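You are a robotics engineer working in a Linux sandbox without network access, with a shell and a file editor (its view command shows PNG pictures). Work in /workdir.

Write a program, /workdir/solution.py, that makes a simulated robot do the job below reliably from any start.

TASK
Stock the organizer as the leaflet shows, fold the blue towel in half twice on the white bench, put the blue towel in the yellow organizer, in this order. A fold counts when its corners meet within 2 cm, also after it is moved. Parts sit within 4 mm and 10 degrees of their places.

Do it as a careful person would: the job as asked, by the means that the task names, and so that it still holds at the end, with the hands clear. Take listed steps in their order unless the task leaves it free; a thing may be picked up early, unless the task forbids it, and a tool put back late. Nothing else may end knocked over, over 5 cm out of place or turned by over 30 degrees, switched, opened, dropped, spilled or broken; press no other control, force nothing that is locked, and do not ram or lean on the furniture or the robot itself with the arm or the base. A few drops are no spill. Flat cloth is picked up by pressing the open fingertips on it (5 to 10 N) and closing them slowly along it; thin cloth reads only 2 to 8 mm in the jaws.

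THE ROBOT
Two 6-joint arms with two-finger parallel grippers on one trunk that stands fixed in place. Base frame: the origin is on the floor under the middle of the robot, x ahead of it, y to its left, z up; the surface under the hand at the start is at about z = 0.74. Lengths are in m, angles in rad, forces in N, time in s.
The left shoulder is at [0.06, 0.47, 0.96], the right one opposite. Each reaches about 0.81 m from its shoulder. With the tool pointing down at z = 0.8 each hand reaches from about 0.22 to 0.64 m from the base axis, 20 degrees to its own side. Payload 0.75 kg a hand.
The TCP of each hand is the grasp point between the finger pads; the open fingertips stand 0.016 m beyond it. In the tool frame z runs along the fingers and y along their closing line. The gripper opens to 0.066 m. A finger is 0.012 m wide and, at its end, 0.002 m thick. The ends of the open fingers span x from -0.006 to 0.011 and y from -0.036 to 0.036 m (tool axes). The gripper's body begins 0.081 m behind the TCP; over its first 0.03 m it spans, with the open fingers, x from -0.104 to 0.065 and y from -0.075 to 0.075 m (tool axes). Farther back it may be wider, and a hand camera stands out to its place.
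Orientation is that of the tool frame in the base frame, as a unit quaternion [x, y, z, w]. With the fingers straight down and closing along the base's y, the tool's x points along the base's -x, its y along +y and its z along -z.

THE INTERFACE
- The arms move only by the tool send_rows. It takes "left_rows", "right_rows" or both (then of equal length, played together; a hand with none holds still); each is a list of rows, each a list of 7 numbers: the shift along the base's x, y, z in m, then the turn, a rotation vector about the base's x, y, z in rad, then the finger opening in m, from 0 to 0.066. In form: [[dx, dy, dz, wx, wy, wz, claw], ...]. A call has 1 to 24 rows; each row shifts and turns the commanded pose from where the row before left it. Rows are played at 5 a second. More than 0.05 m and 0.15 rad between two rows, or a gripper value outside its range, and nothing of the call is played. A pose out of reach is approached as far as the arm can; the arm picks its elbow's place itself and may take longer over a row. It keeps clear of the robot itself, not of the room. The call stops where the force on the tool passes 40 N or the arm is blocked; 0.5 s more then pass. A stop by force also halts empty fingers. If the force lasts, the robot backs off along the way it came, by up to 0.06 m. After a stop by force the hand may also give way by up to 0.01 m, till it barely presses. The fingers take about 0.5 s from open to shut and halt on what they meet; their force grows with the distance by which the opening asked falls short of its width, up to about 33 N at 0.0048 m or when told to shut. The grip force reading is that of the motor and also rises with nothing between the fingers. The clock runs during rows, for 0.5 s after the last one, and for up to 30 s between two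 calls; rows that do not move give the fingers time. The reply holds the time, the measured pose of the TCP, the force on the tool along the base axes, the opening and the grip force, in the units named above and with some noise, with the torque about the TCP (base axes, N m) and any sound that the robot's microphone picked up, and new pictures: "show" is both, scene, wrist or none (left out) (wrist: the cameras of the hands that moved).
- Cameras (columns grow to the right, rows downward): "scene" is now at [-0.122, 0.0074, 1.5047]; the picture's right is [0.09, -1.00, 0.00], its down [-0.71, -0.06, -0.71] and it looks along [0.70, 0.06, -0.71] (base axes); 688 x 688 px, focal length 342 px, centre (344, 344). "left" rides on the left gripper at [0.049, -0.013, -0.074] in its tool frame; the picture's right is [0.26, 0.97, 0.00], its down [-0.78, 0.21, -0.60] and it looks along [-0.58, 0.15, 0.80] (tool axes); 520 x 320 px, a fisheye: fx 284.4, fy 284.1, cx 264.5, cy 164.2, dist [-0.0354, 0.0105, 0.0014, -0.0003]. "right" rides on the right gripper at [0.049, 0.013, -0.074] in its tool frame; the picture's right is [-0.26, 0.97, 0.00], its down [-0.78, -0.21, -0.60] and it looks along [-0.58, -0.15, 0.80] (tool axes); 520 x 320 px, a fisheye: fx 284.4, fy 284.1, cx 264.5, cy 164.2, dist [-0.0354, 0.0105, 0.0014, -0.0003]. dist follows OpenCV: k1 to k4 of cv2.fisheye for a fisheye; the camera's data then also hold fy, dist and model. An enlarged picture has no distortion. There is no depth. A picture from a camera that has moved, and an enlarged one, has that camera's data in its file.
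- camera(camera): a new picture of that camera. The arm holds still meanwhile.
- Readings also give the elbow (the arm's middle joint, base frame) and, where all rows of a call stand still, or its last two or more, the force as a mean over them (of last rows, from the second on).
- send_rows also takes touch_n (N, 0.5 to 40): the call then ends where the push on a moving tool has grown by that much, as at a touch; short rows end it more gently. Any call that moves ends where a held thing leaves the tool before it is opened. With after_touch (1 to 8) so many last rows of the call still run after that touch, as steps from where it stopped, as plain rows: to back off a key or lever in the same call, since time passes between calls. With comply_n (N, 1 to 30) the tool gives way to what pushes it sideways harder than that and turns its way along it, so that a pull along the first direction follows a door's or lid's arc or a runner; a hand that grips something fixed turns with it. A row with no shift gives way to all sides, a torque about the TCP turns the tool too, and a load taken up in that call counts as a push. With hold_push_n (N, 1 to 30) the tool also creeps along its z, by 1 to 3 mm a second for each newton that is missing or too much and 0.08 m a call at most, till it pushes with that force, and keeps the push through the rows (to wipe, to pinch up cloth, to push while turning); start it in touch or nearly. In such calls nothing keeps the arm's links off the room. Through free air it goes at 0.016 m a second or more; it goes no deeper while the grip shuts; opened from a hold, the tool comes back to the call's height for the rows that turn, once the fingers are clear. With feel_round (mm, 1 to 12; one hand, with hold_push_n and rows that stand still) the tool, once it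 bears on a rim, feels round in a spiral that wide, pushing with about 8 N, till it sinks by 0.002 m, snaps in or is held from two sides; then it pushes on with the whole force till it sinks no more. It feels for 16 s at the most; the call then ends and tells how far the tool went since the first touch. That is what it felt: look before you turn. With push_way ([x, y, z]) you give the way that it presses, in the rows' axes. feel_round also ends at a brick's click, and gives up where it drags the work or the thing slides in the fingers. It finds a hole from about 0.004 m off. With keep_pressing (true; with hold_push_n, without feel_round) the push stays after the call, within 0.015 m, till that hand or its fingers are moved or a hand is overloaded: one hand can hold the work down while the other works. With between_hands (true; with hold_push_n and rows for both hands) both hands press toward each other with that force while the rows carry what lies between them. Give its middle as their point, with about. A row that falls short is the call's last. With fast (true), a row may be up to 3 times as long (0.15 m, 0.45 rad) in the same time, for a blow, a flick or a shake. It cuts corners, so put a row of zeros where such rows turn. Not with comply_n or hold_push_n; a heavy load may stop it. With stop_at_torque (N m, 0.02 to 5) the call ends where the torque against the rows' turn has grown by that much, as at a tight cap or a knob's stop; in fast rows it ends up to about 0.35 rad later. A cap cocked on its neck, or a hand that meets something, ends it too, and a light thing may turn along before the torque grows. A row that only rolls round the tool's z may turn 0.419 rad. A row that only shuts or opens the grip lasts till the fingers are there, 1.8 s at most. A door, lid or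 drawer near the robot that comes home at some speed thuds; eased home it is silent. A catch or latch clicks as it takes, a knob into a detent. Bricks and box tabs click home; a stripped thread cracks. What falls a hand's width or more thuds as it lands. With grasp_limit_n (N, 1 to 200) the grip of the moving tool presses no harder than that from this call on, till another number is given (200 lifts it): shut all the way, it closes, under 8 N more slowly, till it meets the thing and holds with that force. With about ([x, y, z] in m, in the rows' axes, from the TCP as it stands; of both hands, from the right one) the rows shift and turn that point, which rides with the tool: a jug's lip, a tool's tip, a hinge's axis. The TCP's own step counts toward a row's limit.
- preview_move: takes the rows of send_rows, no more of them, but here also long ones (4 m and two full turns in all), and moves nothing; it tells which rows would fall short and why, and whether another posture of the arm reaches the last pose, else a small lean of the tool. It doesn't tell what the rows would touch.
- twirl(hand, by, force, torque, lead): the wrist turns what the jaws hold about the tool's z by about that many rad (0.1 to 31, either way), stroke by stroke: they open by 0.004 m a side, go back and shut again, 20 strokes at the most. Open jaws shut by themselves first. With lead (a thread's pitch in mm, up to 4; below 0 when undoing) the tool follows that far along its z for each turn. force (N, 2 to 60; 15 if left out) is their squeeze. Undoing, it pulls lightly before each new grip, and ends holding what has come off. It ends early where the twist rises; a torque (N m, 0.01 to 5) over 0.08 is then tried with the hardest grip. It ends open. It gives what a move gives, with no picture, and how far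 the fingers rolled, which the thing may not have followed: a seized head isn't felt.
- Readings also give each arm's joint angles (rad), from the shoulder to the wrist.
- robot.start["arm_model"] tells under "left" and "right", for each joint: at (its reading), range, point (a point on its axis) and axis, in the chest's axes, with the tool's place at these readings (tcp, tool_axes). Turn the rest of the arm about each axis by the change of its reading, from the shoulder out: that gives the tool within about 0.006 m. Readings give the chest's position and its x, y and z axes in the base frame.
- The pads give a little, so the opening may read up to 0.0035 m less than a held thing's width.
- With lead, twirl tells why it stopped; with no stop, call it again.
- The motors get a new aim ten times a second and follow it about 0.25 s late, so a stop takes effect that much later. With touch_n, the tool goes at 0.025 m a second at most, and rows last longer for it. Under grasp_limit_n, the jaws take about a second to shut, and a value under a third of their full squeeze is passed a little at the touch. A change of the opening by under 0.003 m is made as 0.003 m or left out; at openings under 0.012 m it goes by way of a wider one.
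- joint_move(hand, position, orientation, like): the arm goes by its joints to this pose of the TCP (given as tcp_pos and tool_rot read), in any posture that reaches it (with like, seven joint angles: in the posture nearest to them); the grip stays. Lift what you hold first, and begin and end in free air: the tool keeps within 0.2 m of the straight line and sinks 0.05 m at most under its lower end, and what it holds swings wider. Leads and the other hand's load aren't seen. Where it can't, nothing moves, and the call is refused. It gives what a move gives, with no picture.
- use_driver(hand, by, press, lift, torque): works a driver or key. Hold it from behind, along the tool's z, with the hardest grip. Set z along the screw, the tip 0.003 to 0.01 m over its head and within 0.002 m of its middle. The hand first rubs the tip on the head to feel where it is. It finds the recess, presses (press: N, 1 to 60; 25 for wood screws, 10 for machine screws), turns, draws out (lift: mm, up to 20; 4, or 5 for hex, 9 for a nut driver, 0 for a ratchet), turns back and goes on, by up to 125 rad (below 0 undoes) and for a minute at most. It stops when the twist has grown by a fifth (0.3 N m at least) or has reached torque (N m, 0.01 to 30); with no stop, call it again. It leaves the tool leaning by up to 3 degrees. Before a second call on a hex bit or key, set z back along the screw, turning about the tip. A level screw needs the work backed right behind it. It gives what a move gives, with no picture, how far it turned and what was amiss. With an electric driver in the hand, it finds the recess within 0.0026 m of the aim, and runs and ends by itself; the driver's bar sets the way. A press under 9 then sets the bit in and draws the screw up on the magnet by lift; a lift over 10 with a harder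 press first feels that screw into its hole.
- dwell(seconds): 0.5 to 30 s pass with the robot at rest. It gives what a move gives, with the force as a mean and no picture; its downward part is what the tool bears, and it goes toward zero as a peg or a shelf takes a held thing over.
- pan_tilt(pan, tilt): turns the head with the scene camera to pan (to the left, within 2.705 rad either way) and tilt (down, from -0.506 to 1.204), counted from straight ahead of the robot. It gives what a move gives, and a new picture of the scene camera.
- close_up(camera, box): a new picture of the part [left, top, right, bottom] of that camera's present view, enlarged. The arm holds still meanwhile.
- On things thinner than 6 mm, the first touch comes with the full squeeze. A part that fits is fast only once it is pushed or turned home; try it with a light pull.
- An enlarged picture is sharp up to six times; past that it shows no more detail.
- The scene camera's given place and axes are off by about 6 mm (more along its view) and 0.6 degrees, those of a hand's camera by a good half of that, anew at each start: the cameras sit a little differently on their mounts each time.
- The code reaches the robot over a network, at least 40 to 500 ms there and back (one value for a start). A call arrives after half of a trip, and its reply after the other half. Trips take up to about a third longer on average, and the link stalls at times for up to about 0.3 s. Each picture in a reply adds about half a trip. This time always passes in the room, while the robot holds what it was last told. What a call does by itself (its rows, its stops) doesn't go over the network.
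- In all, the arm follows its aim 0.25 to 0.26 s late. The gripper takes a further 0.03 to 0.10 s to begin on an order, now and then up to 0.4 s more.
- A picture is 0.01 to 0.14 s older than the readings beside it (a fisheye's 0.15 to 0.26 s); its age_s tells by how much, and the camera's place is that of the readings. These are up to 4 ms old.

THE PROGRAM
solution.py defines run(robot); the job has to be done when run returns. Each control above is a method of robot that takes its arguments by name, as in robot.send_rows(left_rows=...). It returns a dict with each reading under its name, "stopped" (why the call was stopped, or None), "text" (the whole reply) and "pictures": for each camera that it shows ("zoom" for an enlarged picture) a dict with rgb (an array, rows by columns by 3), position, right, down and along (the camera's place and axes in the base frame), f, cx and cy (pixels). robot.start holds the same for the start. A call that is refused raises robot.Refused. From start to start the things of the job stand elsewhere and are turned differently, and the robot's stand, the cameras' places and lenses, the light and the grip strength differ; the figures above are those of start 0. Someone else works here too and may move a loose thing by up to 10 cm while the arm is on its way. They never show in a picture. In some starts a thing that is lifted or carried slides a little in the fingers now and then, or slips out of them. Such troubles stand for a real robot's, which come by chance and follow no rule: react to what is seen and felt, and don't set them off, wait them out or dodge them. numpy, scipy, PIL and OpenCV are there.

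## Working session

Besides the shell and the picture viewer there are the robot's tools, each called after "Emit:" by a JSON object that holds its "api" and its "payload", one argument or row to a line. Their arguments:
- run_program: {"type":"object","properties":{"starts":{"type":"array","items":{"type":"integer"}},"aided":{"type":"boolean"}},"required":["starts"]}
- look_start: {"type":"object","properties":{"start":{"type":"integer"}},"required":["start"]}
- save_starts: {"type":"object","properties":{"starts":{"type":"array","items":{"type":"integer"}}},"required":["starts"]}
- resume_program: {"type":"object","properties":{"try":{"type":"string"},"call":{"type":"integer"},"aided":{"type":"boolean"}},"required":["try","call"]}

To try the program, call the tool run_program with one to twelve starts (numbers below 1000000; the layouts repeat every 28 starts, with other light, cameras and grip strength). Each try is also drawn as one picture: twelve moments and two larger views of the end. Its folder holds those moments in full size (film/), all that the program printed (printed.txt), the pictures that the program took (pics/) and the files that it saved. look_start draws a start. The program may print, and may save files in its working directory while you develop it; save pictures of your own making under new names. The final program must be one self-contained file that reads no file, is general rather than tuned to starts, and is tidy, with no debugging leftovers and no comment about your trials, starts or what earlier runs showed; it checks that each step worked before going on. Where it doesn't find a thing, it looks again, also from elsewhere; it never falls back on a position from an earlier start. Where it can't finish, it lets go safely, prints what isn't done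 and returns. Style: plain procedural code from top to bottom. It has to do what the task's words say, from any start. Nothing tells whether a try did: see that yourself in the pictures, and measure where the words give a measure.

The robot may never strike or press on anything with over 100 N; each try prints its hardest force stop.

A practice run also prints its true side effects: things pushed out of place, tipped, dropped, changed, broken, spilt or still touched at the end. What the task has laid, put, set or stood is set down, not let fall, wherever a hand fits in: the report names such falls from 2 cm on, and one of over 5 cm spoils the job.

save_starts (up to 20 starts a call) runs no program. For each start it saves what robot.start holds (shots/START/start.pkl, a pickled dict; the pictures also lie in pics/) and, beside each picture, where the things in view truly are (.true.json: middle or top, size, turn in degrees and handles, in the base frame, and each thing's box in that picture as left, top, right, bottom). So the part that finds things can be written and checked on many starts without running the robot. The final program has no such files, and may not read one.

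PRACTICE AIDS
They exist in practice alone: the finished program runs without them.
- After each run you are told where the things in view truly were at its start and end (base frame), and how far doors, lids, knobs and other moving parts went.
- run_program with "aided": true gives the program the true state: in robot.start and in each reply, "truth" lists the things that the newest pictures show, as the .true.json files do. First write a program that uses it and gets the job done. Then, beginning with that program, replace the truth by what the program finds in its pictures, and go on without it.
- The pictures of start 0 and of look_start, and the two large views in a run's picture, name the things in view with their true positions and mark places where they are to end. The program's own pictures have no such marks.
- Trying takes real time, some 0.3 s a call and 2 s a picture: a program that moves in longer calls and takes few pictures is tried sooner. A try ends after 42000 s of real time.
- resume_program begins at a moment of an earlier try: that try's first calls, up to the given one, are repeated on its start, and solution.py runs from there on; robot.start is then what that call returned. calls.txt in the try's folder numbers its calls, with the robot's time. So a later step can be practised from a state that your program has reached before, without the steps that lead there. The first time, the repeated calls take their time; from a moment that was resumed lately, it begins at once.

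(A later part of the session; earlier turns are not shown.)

View /workdir/view/a.png

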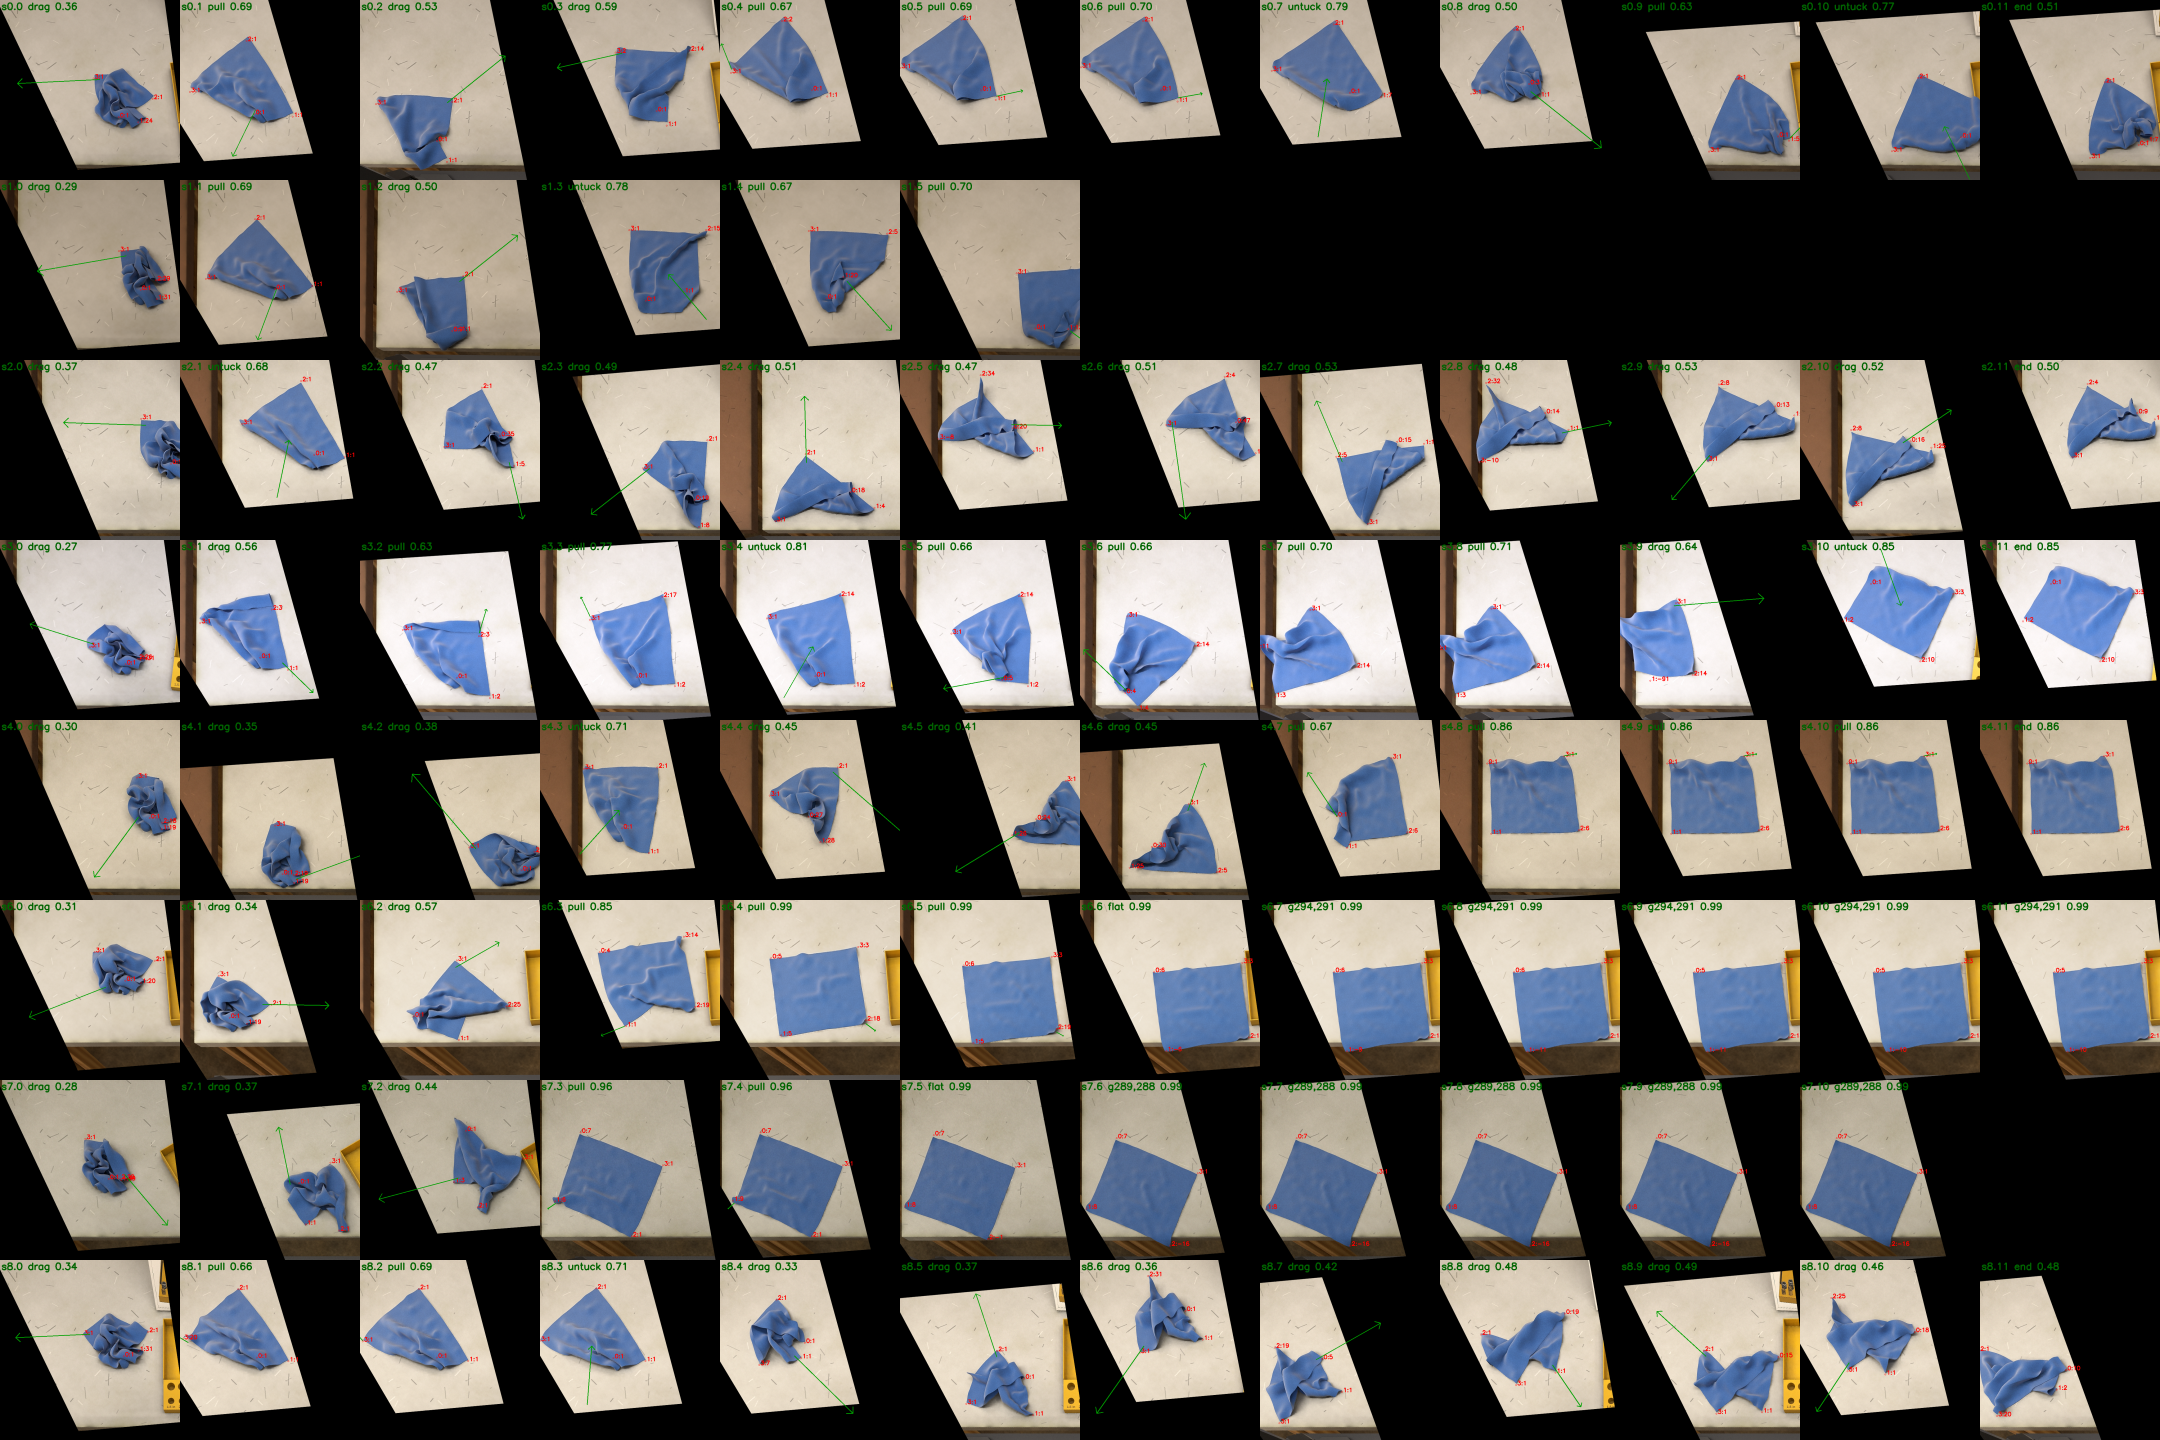

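View /workdir/view/a.png

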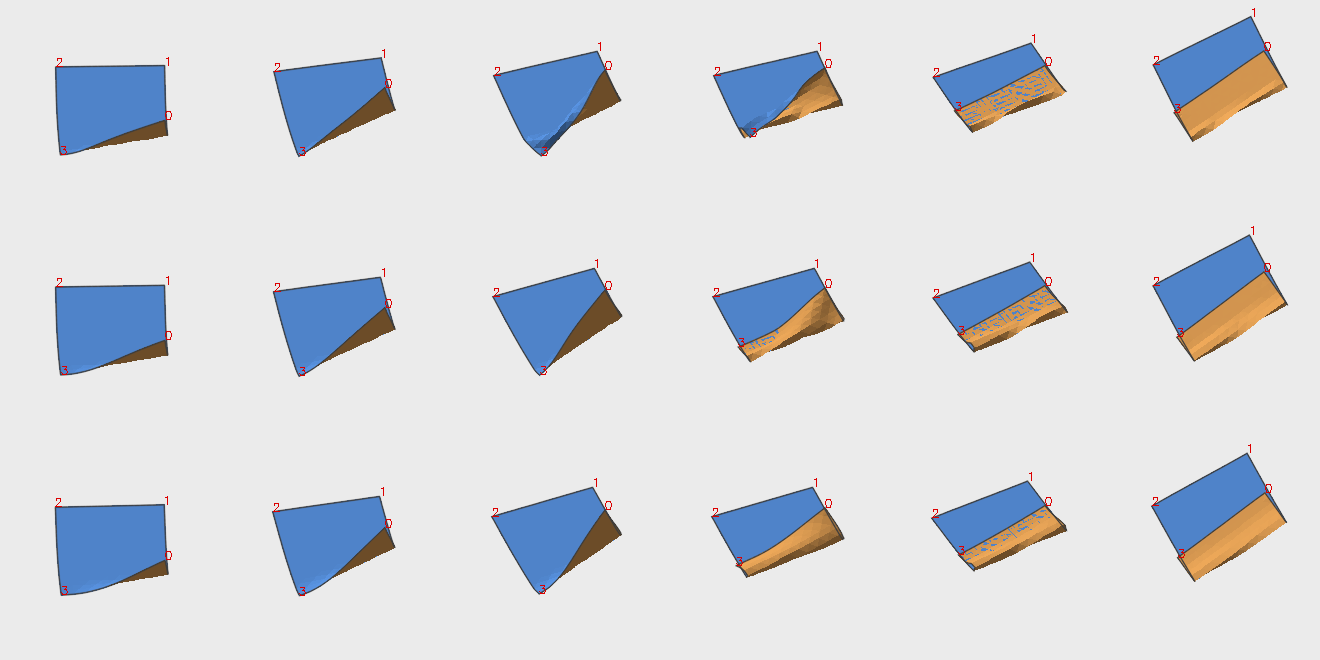

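```bash
cd /workdir; ls; ls dev; wc -l dev/*.py
```

```text
cache
dev
pics
runs
shots
solution.py
start0
view
an1.py
an2.py
an3.py
an4.py
an5.py
an6.py
an7.py
an8.py
b.sh
base.py
c1.py
cal0.pkl
cal0.py
cal1.py
cloth.py
crop.py
e1.py
e2.py
e3.py
e4.py
e5.py
e6.py
e7.py
e8.py
e9.py
jit.py
kin0.py
kv.py
lib.py
mock.py
mont.py
motion.py
p1_core.py
p2_see.py
p3_stock.py
p4_towel.py
queue.json
s1.py
sheet0.py
show.py
t1.py
tops.py
tx1.py
tx2.py
tx3.py
v1.py
v10.py
v11.py
v2.py
v3.py
v4.py
v5.py
v6.py
v7.py
v8.py
v9.py
x_dev.py
x_fold.py
    10 dev/an1.py
    37 dev/an2.py
    44 dev/an3.py
    15 dev/an4.py
    28 dev/an5.py
    16 dev/an6.py
    13 dev/an7.py
    28 dev/an8.py
    23 dev/base.py
    10 dev/c1.py
    61 dev/cal0.py
    46 dev/cal1.py
   176 dev/cloth.py
    13 dev/crop.py
    27 dev/e1.py
    34 dev/e2.py
    41 dev/e3.py
    12 dev/e4.py
    96 dev/e5.py
    19 dev/e6.py
    45 dev/e7.py
    53 dev/e8.py
    15 dev/e9.py
    86 dev/jit.py
    35 dev/kin0.py
    22 dev/kv.py
    12 dev/lib.py
    46 dev/mock.py
    13 dev/mont.py
    39 dev/motion.py
   482 dev/p1_core.py
   372 dev/p2_see.py
   497 dev/p3_stock.py
   229 dev/p4_towel.py
    10 dev/s1.py
    20 dev/sheet0.py
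    10 dev/show.py
    23 dev/t1.py
     9 dev/tops.py
    11 dev/tx1.py
    21 dev/tx2.py
    19 dev/tx3.py
     7 dev/v1.py
    16 dev/v10.py
    14 dev/v11.py
     9 dev/v2.py
    22 dev/v3.py
     7 dev/v4.py
    20 dev/v5.py
    15 dev/v6.py
    21 dev/v7.py
    25 dev/v8.py
    23 dev/v9.py
    74 dev/x_dev.py
    61 dev/x_fold.py
  3132 total
```

```bash
cd /workdir; cat dev/p1_core.py
```

```text
import cv2
import numpy as np
from scipy.optimize import least_squares
from scipy.spatial import cKDTree
from scipy.spatial.transform import Rotation

# ---------------------------------------------------------------- the robot and the bench

BENCH = 0.74
SHOULDER = {'left': np.array([0.06, 0.47, 0.96]), 'right': np.array([0.06, -0.47, 0.96])}
SIDE = {'left': 1, 'right': -1}
UPPER_ARM, BEND, FOREARM, HAND = np.hypot(0.0595, 0.3), np.arctan2(0.0595, 0.3), 0.3, 0.1998
REACH = 0.59                 # the farthest that the wrist is sent from the shoulder
TIP = 0.016                  # the fingertips beyond the TCP
OPEN = 0.066
DOWN = np.diag([-1.0, 1.0, -1.0])
UP = np.array([0.0, 0.0, 1.0])

# What is known of each arm (readings, friction state, calibration) and of the scene camera.
ARM = {hand: {'slack': np.zeros(6), 'grip': OPEN, 'error': np.zeros(14)} for hand in SHOULDER}
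SCENE = {'error': np.zeros(6)}


class GiveUp(Exception):
    """A step can't be finished."""


# ---------------------------------------------------------------- geometry

def rot(vector):
    return Rotation.from_rotvec(vector).as_matrix()


def rot_y(angle):
    return rot(np.multiply.outer(angle, [0, 1, 0]).reshape(-1, 3)).reshape(np.shape(angle) + (3, 3))


def rot_z(angle):
    return rot(np.multiply.outer(angle, [0, 0, 1]).reshape(-1, 3)).reshape(np.shape(angle) + (3, 3))


def norm(vectors):
    return np.linalg.norm(vectors, axis=-1)


def unit(vectors):
    return vectors / np.maximum(norm(vectors), 1e-12)[..., None]


def wrap(angle):
    return (angle + np.pi) % (2 * np.pi) - np.pi


def bearing(vector):
    return np.arctan2(vector[1], vector[0])


def heading(angle):
    return np.array([np.cos(angle), np.sin(angle)])


def at(point, z):
    return np.array([point[0], point[1], z])


def tool(yaw, tilt=0.0):
    """Fingers down, closing across the heading yaw, their tips tilted toward that heading."""
    return rot_z(yaw) @ rot_y(-tilt) @ DOWN


def turn_between(a, b):
    return Rotation.from_matrix(b @ a.T).as_rotvec()


def yaw_of(hand, pose):
    """The hand's yaw, counted so that it lies within the wrist's range round the arm's own bearing."""
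    outward = bearing(pose[0] - HAND * pose[1][:, 2] - SHOULDER[hand])
    return outward + wrap(bearing(pose[1][:, 1]) - np.pi / 2 - outward)


def line(hand, start, end, step=0.035, turn=0.13):
    """Poses between two poses, without the first, with the wrist going straight."""
    wrist, swing = start[0] - HAND * start[1][:, 2], yaw_of(hand, end) - yaw_of(hand, start)
    shift, lean = end[0] - HAND * end[1][:, 2] - wrist, turn_between(start[1], rot_z(-swing) @ end[1])
    count = max(1, int(np.ceil(max(norm(end[0] - start[0]) / step, np.hypot(swing, norm(lean)) / turn))))
    shares = np.arange(1, count + 1) / count
    turned = rot_z(swing * shares) @ rot(np.outer(shares, lean)) @ start[1]
    return list(zip(wrist + np.outer(shares, shift) + HAND * turned[..., 2], turned))


# ---------------------------------------------------------------- the arm's model

def forward(hand, q):
    upper = rot_z(q[0]) @ rot_y(q[1])
    fore = upper @ rot_y(q[2])
    axes = fore @ rot_z(q[3]) @ rot_y(q[4]) @ rot_z(q[5])
    return SHOULDER[hand] + upper @ [0.0595, 0, 0.3] + FOREARM * fore[:, 2] + HAND * axes[:, 2], axes


def inverse(hand, position, axes):
    """The joint angles for a pose, or for many."""
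    wrist = position - HAND * axes[..., 2] - SHOULDER[hand]
    fold = np.arccos(np.clip((norm(wrist) ** 2 - UPPER_ARM ** 2 - FOREARM ** 2) / (2 * UPPER_ARM * FOREARM), -1, 1))
    waist = np.arctan2(wrist[..., 1], wrist[..., 0])
    pitch = (np.arctan2(norm(wrist[..., :2]), wrist[..., 2]) + fold
             - np.arctan2(FOREARM * np.sin(fold), UPPER_ARM + FOREARM * np.cos(fold)))
    rest = np.swapaxes(rot_z(waist) @ rot_y(pitch), -1, -2) @ axes
    return np.stack([waist, pitch - fold - BEND, fold + BEND, np.arctan2(rest[..., 1, 2], rest[..., 0, 2]),
                     np.arccos(np.clip(rest[..., 2, 2], -1, 1)), np.arctan2(rest[..., 2, 1], -rest[..., 2, 0])], -1)


def reaches(hand, position, axes, reach=REACH):
    span = norm(position - HAND * axes[..., 2] - SHOULDER[hand])
    q = np.abs(inverse(hand, position, axes))
    return (0.16 < span) & (span < reach) & (q[..., 3] < 1.6) & (0.25 < q[..., 4]) & (q[..., 4] < 2.08) & (q[..., 5] < 2.9)


def joint_error(q, error):
    """How far the joints truly are from their readings: an offset each, and a sag under the arm's weight."""
    upper, fore, hand = np.sin([q[1] + BEND, q[1] + q[2], q[1] + q[2] + q[4]])
    sag = error[12:14] * [(upper + 0.7 * fore + 0.15 * hand) / 1.5 - 0.8, fore + 0.2 * hand - 1]
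    return error[:6] + [0, sag[0], sag[1], 0, 0, 0]


def true_pose(hand, read, error):
    q = inverse(hand, *read)
    return forward(hand, q + joint_error(q, error))


def read_joints(hand, pose):
    """The joint readings at which the tool truly has this pose."""
    q, error = inverse(hand, *pose), ARM[hand]['error']
    return q - joint_error(q - joint_error(q, error), error)


def lead(q, slack):
    """How far the command has to run ahead of the joints, slack being the way (-1 to 1) they last went."""
    out = UPPER_ARM * np.sin(q[1] + BEND) + FOREARM * np.sin(q[1] + q[2]) + HAND * np.sin(q[1] + q[2] + q[4])
    band = np.array([0.002, np.interp(out, [0.3, 0.4, 0.55], [0.013, 0.016, 0.02]), 0.007, 0.002, 0.002, 0.001])
    return slack * band + [0, np.interp(out, [0.35, 0.55], [0, -0.016]), 0, 0, 0, 0]


def tcp(hand):
    return true_pose(hand, ARM[hand]['read'], ARM[hand]['error'])


# ---------------------------------------------------------------- cameras

def given_camera(picture):
    camera = dict(picture, pos=np.array(picture['position']))
    camera['axes'] = np.column_stack([picture['right'], picture['down'], picture['along']])
    return camera


def scene_camera(picture, error):
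    camera = given_camera(picture)
    camera.update(pos=camera['pos'] + error[:3], axes=rot(error[3:]) @ camera['axes'])
    return camera


def hand_camera(picture, hand, read, error):
    camera = given_camera(picture)
    position, axes = true_pose(hand, read, error)
    camera.update(pos=position + axes @ ((camera['pos'] - read[0]) @ read[1] + error[6:9]),
                  axes=axes @ rot(error[9:12]) @ read[1].T @ camera['axes'])
    return camera


def lens(camera, angle):
    return 1 + sum(k * angle ** (2 * i + 2) for i, k in enumerate(camera['dist']))


def project(camera, points):
    local = (points - camera['pos']) @ camera['axes']
    if 'dist' in camera:
        radius = np.maximum(norm(local[..., :2]), 1e-9)
        angle = np.arctan2(radius, local[..., 2])
        scale = angle * lens(camera, angle) / radius
    else:
        scale = 1 / np.maximum(local[..., 2], 1e-6)
    return local[..., :2] * scale[..., None] * [camera['f'], camera.get('fy', camera['f'])] + [camera['cx'], camera['cy']]


def rays(camera, pixels):
    flat = (np.asarray(pixels) - [camera['cx'], camera['cy']]) / [camera['f'], camera.get('fy', camera['f'])]
    depth = np.ones(flat.shape[:-1])
    if 'dist' in camera:
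        angle = bent = np.maximum(norm(flat), 1e-9)
        for _ in range(6):
            angle = bent / lens(camera, angle)
        depth = bent / np.tan(angle)
    return unit(np.concatenate([flat, depth[..., None]], -1)) @ camera['axes'].T


def on_level(origin, directions, z=BENCH):
    return origin + directions * ((z - origin[2]) / np.minimum(directions[..., 2], -0.05))[..., None]


def sample(camera, points, image=None, outside=0):
    """The picture's values where these points (a grid) appear in it."""
    pixels = project(camera, points).astype(np.float32)
    return cv2.remap(camera['rgb'] if image is None else image, pixels[..., 0], pixels[..., 1], cv2.INTER_LINEAR,
                     borderValue=outside)


def level_grid(middle, half, pitch, z=BENCH):
    steps = np.arange(-half, half, pitch)
    return np.stack(np.broadcast_arrays(middle[0] + steps[:, None], middle[1] + steps[None], z), -1)


def box_around(camera, points):
    pixels = project(camera, np.asarray(points))
    size = camera['rgb'].shape[1::-1]
    low, high = np.clip(pixels.min(0), 0, np.subtract(size, 12)), np.clip(pixels.max(0), 12, size)
    return [int(low[0]), int(low[1]), int(max(high[0], low[0] + 12)), int(max(high[1], low[1] + 12))]


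def scene_zoom(robot, middle, half):
    """An enlarged picture of the scene camera round a point."""
    camera = scene_camera(SCENE['picture'], SCENE['error'])
    corners = [middle + half * (a * camera['axes'][:, 0] + b * camera['axes'][:, 1]) for a in (-1, 1) for b in (-1, 1)]
    picture = note(robot.close_up(camera='scene', box=box_around(camera, corners)))['pictures']['zoom']
    return scene_camera(picture, SCENE['error'])


def hand_view(robot, hand):
    picture = note(robot.camera(camera=hand))['pictures'][hand]
    return hand_camera(picture, hand, ARM[hand]['read'], ARM[hand]['error'])


def mounted(camera, pose):
    """A hand's camera in the tool's axes."""
    return dict(camera, pos=(camera['pos'] - pose[0]) @ pose[1], axes=pose[1].T @ camera['axes'])


def covered(camera, clouds, margin=0):
    """The pixels that the hulls of these clouds of points cover."""
    mask = np.zeros(camera['rgb'].shape[:2], np.uint8)
    for cloud in clouds:
        cv2.fillConvexPoly(mask, cv2.convexHull(np.clip(project(camera, cloud), -2000, 3000).round().astype(np.int32)), 1)
    return cv2.dilate(mask, np.ones((2 * margin + 1,) * 2))


# ---------------------------------------------------------------- moving

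def note(reply):
    for hand, arm in ARM.items():
        if hand + '_tcp_pos' in reply:
            arm['read'] = np.array(reply[hand + '_tcp_pos']), Rotation.from_quat(reply[hand + '_tool_rot']).as_matrix()
            arm['width'] = reply[hand + '_grip_width']
            arm['force'] = np.array(reply[hand + '_wrist_force'])
    return reply


def send(robot, commands, grips, **options):
    """Plays each hand's list of command poses, the first of which is where its command stands."""
    rows = {hand: [] for hand in commands}
    for k in range(1, len(next(iter(commands.values())))):
        steps = {hand: np.r_[poses[k][0] - poses[k - 1][0], turn_between(poses[k - 1][1], poses[k][1])]
                 for hand, poses in commands.items()}
        parts = int(max(max(norm(s[:3]) / 0.049, norm(s[3:]) / 0.147) for s in steps.values())) + 1
        for hand, step in steps.items():
            rows[hand] += [[*map(float, step / parts), float(grips[hand][k - 1])]] * parts
    count = len(next(iter(rows.values())))
    for first in range(0, count, 24):
        asked = {hand + '_rows': rows[hand][first:first + 24] for hand in rows}
        asked.update({name: value for name, value in options.items() if name != 'show' or first + 24 >= count})
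        reply = note(robot.send_rows(**asked))
        for hand in rows:
            ARM[hand]['grip'] = asked[hand + '_rows'][-1][6]
        if reply['stopped']:
            break
    return reply


def follow(robot, paths, grip=None, **options):
    """Moves each hand through its true poses, with the command leading the joints by their friction."""
    count = max(map(len, paths.values()))
    commands, grips = {}, {}
    for hand, path in paths.items():
        arm = ARM[hand]
        q = inverse(hand, *arm['read'])
        commands[hand] = [forward(hand, q + lead(q, arm['slack']))]
        for pose in path + path[-1:] * (count - len(path)):
            before, q = q, read_joints(hand, pose)
            arm['slack'] = np.clip(arm['slack'] + (q - before) / 0.0015, -1, 1)
            commands[hand].append(forward(hand, q + lead(q, arm['slack'])))
        grips[hand] = np.broadcast_to(arm['grip'] if grip is None else grip, count)
    return send(robot, commands, grips, **options)


def move(robot, hand, position, axes, step=0.035, **options):
    return follow(robot, {hand: line(hand, tcp(hand), (np.array(position, float), axes), step)}, **options)


def move_through(robot, hand, poses, step=0.035, **options):
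    path = [tcp(hand)]
    for pose in poses:
        path += line(hand, path[-1], pose, step)
    return follow(robot, {hand: path[1:]}, **options)


def settle(robot, hand, position, axes, within=0.0015, tries=3):
    """Corrects what is left of a move."""
    for _ in range(tries):
        if norm(tcp(hand)[0] - position) < within:
            break
        move(robot, hand, position, axes)


def hold_still(robot, hand, grips, **options):
    """Rows that move only the fingers."""
    still = [ARM[hand]['read']] * (len(grips) + 1)
    return send(robot, {hand: still}, {hand: grips}, **options)


def parked(hand):
    """A pose in which the arm hides nothing of the bench from the scene camera."""
    return np.array([0.22, 0.72 * SIDE[hand], 1.02]), tool(0.7 * SIDE[hand])


# ---------------------------------------------------------------- calibration on the bench's scratches

def scratches(camera, middle, half):
    """The scratches near a point: for each its ray in the camera's axes, then numbers for its shade and direction."""
    grid = level_grid(middle, half, 0.001)
    colour = cv2.GaussianBlur(sample(camera, grid).astype(np.float32), (0, 0), 0.8) + 1
    grey = colour.mean(2)
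    bare = (np.ptp(colour, axis=2) < 0.33 * colour.max(2)) & (colour[..., 2] < 1.12 * colour[..., 0]) & (grey > 20)
    if bare.sum() < 1000:
        return np.zeros((0, 6))
    bare &= grey > 0.42 * np.percentile(grey[bare], 85)
    bare &= camera['pos'][2] - BENCH > 0.5 * norm(grid - camera['pos'])
    bare = cv2.erode(bare.astype(np.uint8), np.ones((7, 7)))
    contrast = np.log((grey + 0.5) / (cv2.medianBlur(np.clip(grey, 0, 255).astype(np.uint8), 17) + 1.0))
    found = []
    for shade, least in ((-1, 0.055), (1, 0.045)):
        count, labels, stats, _ = cv2.connectedComponentsWithStats((shade * contrast > least).astype(np.uint8))
        for label in np.flatnonzero((stats[:, 4] >= 10) & (stats[:, 4] < 250)):
            left, top, width, height = stats[label, :4]
            cells = tuple(np.add(np.nonzero(labels[top:top + height, left:left + width] == label), [[top], [left]]))
            weights = shade * contrast[cells]
            if not bare[cells].all() or weights.max() < 1.5 * least:
                continue
            spread, ways = np.linalg.eigh(np.cov(grid[cells][:, :2].T, aweights=weights))
            if spread[0] < 0.0016 ** 2:
                ray = unit((weights @ grid[cells] / weights.sum() - camera['pos']) @ camera['axes'])
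                length = min(np.sqrt(12 * spread[1]), 0.015)
                found.append([*ray, 0.05 * shade, *(0.8 * length * heading(2 * bearing(ways[:, 1])))])
    return np.array(found).reshape(-1, 6)


def laid_out(camera, marks):
    """The scratches' places on the bench, followed by their shades and directions."""
    return np.column_stack([on_level(camera['pos'], marks[:, :3] @ camera['axes'].T)[:, :2], marks[:, 3:]])


def finger_mask(pictures):
    """What stays dark in all of a hand's pictures."""
    grey = np.percentile([picture['rgb'].max(2) for picture in pictures], 70, axis=0).astype(np.float32)
    dark, light = np.percentile(grey, [12, 70])
    return cv2.GaussianBlur(grey, (0, 0), 0.6) < (dark + light) / 2


FINGER_CORNERS = np.array([[0.0072, -0.0334, TIP], [0.0072, 0.0334, TIP]])


def fingertip_pixels(camera, read, mask):
    """Where the outermost corners of the open fingers are in a hand's picture."""
    pixels, tips = np.column_stack([columns, rows]), []
    for corner in FINGER_CORNERS:
        tip, back = project(camera, read[0] + np.array([corner, corner - [0.003, 0, 0.02]]) @ read[1].T)
        near = pixels[norm(pixels - tip) < 28]
        if len(near) < 20:
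            return None
        height = near @ unit(tip - back)
        tips.append(near[height > height.max() - 0.7].mean(0))
    return np.array(tips)


def rough_error(hand, views, tree):
    """The joint offsets for the turn of the hand that lays most of its scratches on the scene camera's."""
    steps = np.radians(np.arange(-7.5, 7.6, 1.5))
    turns = Rotation.from_rotvec(np.stack(np.meshgrid(steps, steps, steps), -1).reshape(-1, 3)).as_matrix()
    score = np.zeros(len(turns))
    for picture, read, marks in views:
        camera, waist = given_camera(picture), rot_z(inverse(hand, *read)[0])
        turned = waist @ turns @ waist.T
        origins = (read[0] + turned @ (camera['pos'] - read[0]))[:, None]
        ways = np.einsum('tij,nj->tni', turned @ camera['axes'], marks[:, :3])
        places = (origins + ways * (BENCH - origins[..., 2:]) / ways[..., 2:])[..., :2]
        looks = np.broadcast_to(marks[:, 3:], (len(turns), len(marks), 3))
        score += np.exp(-0.5 * (tree.query(np.concatenate([places, looks], -1))[0] / 0.008) ** 2).sum(1)
    read = views[0][1]
    waist = rot_z(inverse(hand, *read)[0])
    best = waist @ turns[np.argmax(score)] @ waist.T
    return np.r_[inverse(hand, read[0], best @ read[1]) - inverse(hand, *read), np.zeros(8)]


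def fit_errors(scene_marks, views, tips):
    """Fits the errors of the scene camera and of both arms. Returns them, and each hand's count of matches."""
    def errors(x):
        return {'scene': x[:6], 'left': x[6:20], 'right': x[20:]}

    def mapped(x):
        return laid_out(scene_camera(SCENE['picture'], x[:6]), scene_marks)

    def seen(x):
        return np.vstack([laid_out(hand_camera(picture, hand, read, errors(x)[hand]), marks)
                          for hand in ARM for picture, read, marks in views[hand]])

    def misfit(x):
        parts = [((seen(x) - mapped(x)[nearest])[matched, :2] / 0.0012).ravel(), x / usual]
        for hand in ARM:
            if tips[hand] is not None:
                picture, read, _ = views[hand][0]
                position, axes = true_pose(hand, read, errors(x)[hand])
                corners = project(hand_camera(picture, hand, read, errors(x)[hand]), position + FINGER_CORNERS @ axes.T)
                parts.append((corners - tips[hand]).ravel() / 0.8)
        return np.concatenate(parts)

    usual = np.r_[[0.006] * 3, [0.008] * 3, np.tile([0.05] * 6 + [0.003] * 3 + [0.005] * 3 + [0.01] * 2, 2)]
    tree = cKDTree(mapped(np.zeros(6)))
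    x = np.concatenate([np.zeros(6)] + [rough_error(hand, views[hand], tree) for hand in ARM])
    for gate in (0.02, 0.014, 0.01, 0.007, 0.006, 0.005):
        gaps, nearest = cKDTree(mapped(x)).query(seen(x))
        matched = gaps < gate
        x = least_squares(misfit, x, loss='soft_l1', x_scale=usual, max_nfev=6).x
    close = norm((seen(x) - mapped(x)[nearest])[:, :2]) < 0.0015
    split = sum(len(marks) for _, _, marks in views['left'])
    return errors(x), {'left': close[:split].sum(), 'right': close[split:].sum()}


# Poses (x, y, z, yaw, tilt) from which the left and the right hand look at the bench.
SURVEY = [((0.36, 0.47, 0.93, 0.0, 0.0), (0.36, -0.36, 0.95, 0.0, 0.0)),
          ((0.52, 0.55, 0.92, 0.2, 0.0), (0.44, -0.16, 0.95, 0.8, 0.0)),
          ((0.66, 0.60, 0.92, 0.3, 0.5), (0.42, 0.03, 0.94, 0.9, 0.4)),
          ((0.76, 0.52, 0.90, 0.0, 0.7), (0.38, 0.12, 0.92, 1.5, 0.55)),
          ((0.58, 0.58, 0.93, 1.0, 0.0), (0.36, -0.02, 0.96, -0.4, 0.0)),
          ((0.41, 0.60, 0.92, 1.2, 0.0), (0.32, -0.18, 0.94, 2.2, 0.0)),
          ((0.52, 0.38, 0.96, -0.2, -0.35), (0.50, -0.22, 0.95, 1.6, 0.0)),
          ((0.59, 0.42, 0.92, -0.8, 0.0), (0.62, -0.26, 0.95, 0.4, 0.35)),
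          ((0.67, 0.36, 0.94, -0.15, 0.45), (0.66, -0.42, 0.95, 0.0, 0.5)),
          ((0.52, 0.25, 0.93, 0.8, 0.0), (0.57, -0.38, 0.95, -0.8, 0.0)),
          ((0.42, 0.12, 0.94, -0.8, 0.0), (0.50, -0.38, 0.97, 0.2, -0.35)),
          ((0.42, -0.03, 0.94, -0.9, 0.4), (0.45, -0.45, 0.95, -1.4, 0.0)),
          ((0.36, 0.30, 0.93, -1.6, 0.0), (0.38, -0.30, 0.95, 1.2, 0.0))]


def calibrate(robot):
    """Finds how far the arms and the cameras are from where they are read."""
    follow(robot, {hand: line(hand, tcp(hand), parked(hand), 0.045) for hand in ARM})
    SCENE['picture'] = note(robot.pan_tilt(pan=0.08, tilt=0.85))['pictures']['scene']
    SCENE['bench'] = [scene_zoom(robot, np.array([0.55, y, BENCH]), 0.31) for y in (0.5, 0.05, -0.38)]
    scene_marks = np.vstack([scratches(camera, (0.58, y), 0.38) for camera, y in zip(SCENE['bench'], (0.5, 0.05, -0.38))])
    views = {hand: [] for hand in ARM}
    for shift in ([0, 0, 0], [-0.03, 0.04, 0.02], [-0.05, 0, 0]):
        for poses in SURVEY:
            goals = {hand: (np.add(pose[:3], shift), tool(*pose[3:])) for hand, pose in zip(ARM, poses)}
            follow(robot, {hand: line(hand, tcp(hand), goals[hand], 0.045) for hand in ARM})
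            pictures = send(robot, {hand: [ARM[hand]['read']] * 2 for hand in ARM}, {hand: [OPEN] for hand in ARM},
                            show='wrist')['pictures']
            for hand in ARM:
                camera = given_camera(pictures[hand])
                marks = scratches(camera, camera['pos'] + 0.15 * camera['axes'][:, 2], 0.36)
                views[hand].append((pictures[hand], ARM[hand]['read'], marks))
        tips = {}
        for hand in ARM:
            ARM[hand]['fingers'] = finger_mask([view[0] for view in views[hand]])
            tips[hand] = fingertip_pixels(given_camera(views[hand][0][0]), views[hand][0][1], ARM[hand]['fingers'])
        errors, matches = fit_errors(scene_marks, views, tips)
        if min(matches.values()) >= 30:
            break
    else:
        raise GiveUp('the hands could not be located over the bench')
    SCENE['error'] = errors['scene']
    SCENE['bench'] = [scene_camera(camera, SCENE['error']) for camera in SCENE['bench']]
    for hand in ARM:
        ARM[hand]['error'] = errors[hand]
        ARM[hand]['camera'] = mounted(hand_view(robot, hand), tcp(hand))
    return {hand: [hand_camera(picture, hand, read, errors[hand]) for picture, read, _ in views[hand]] for hand in ARM}
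```

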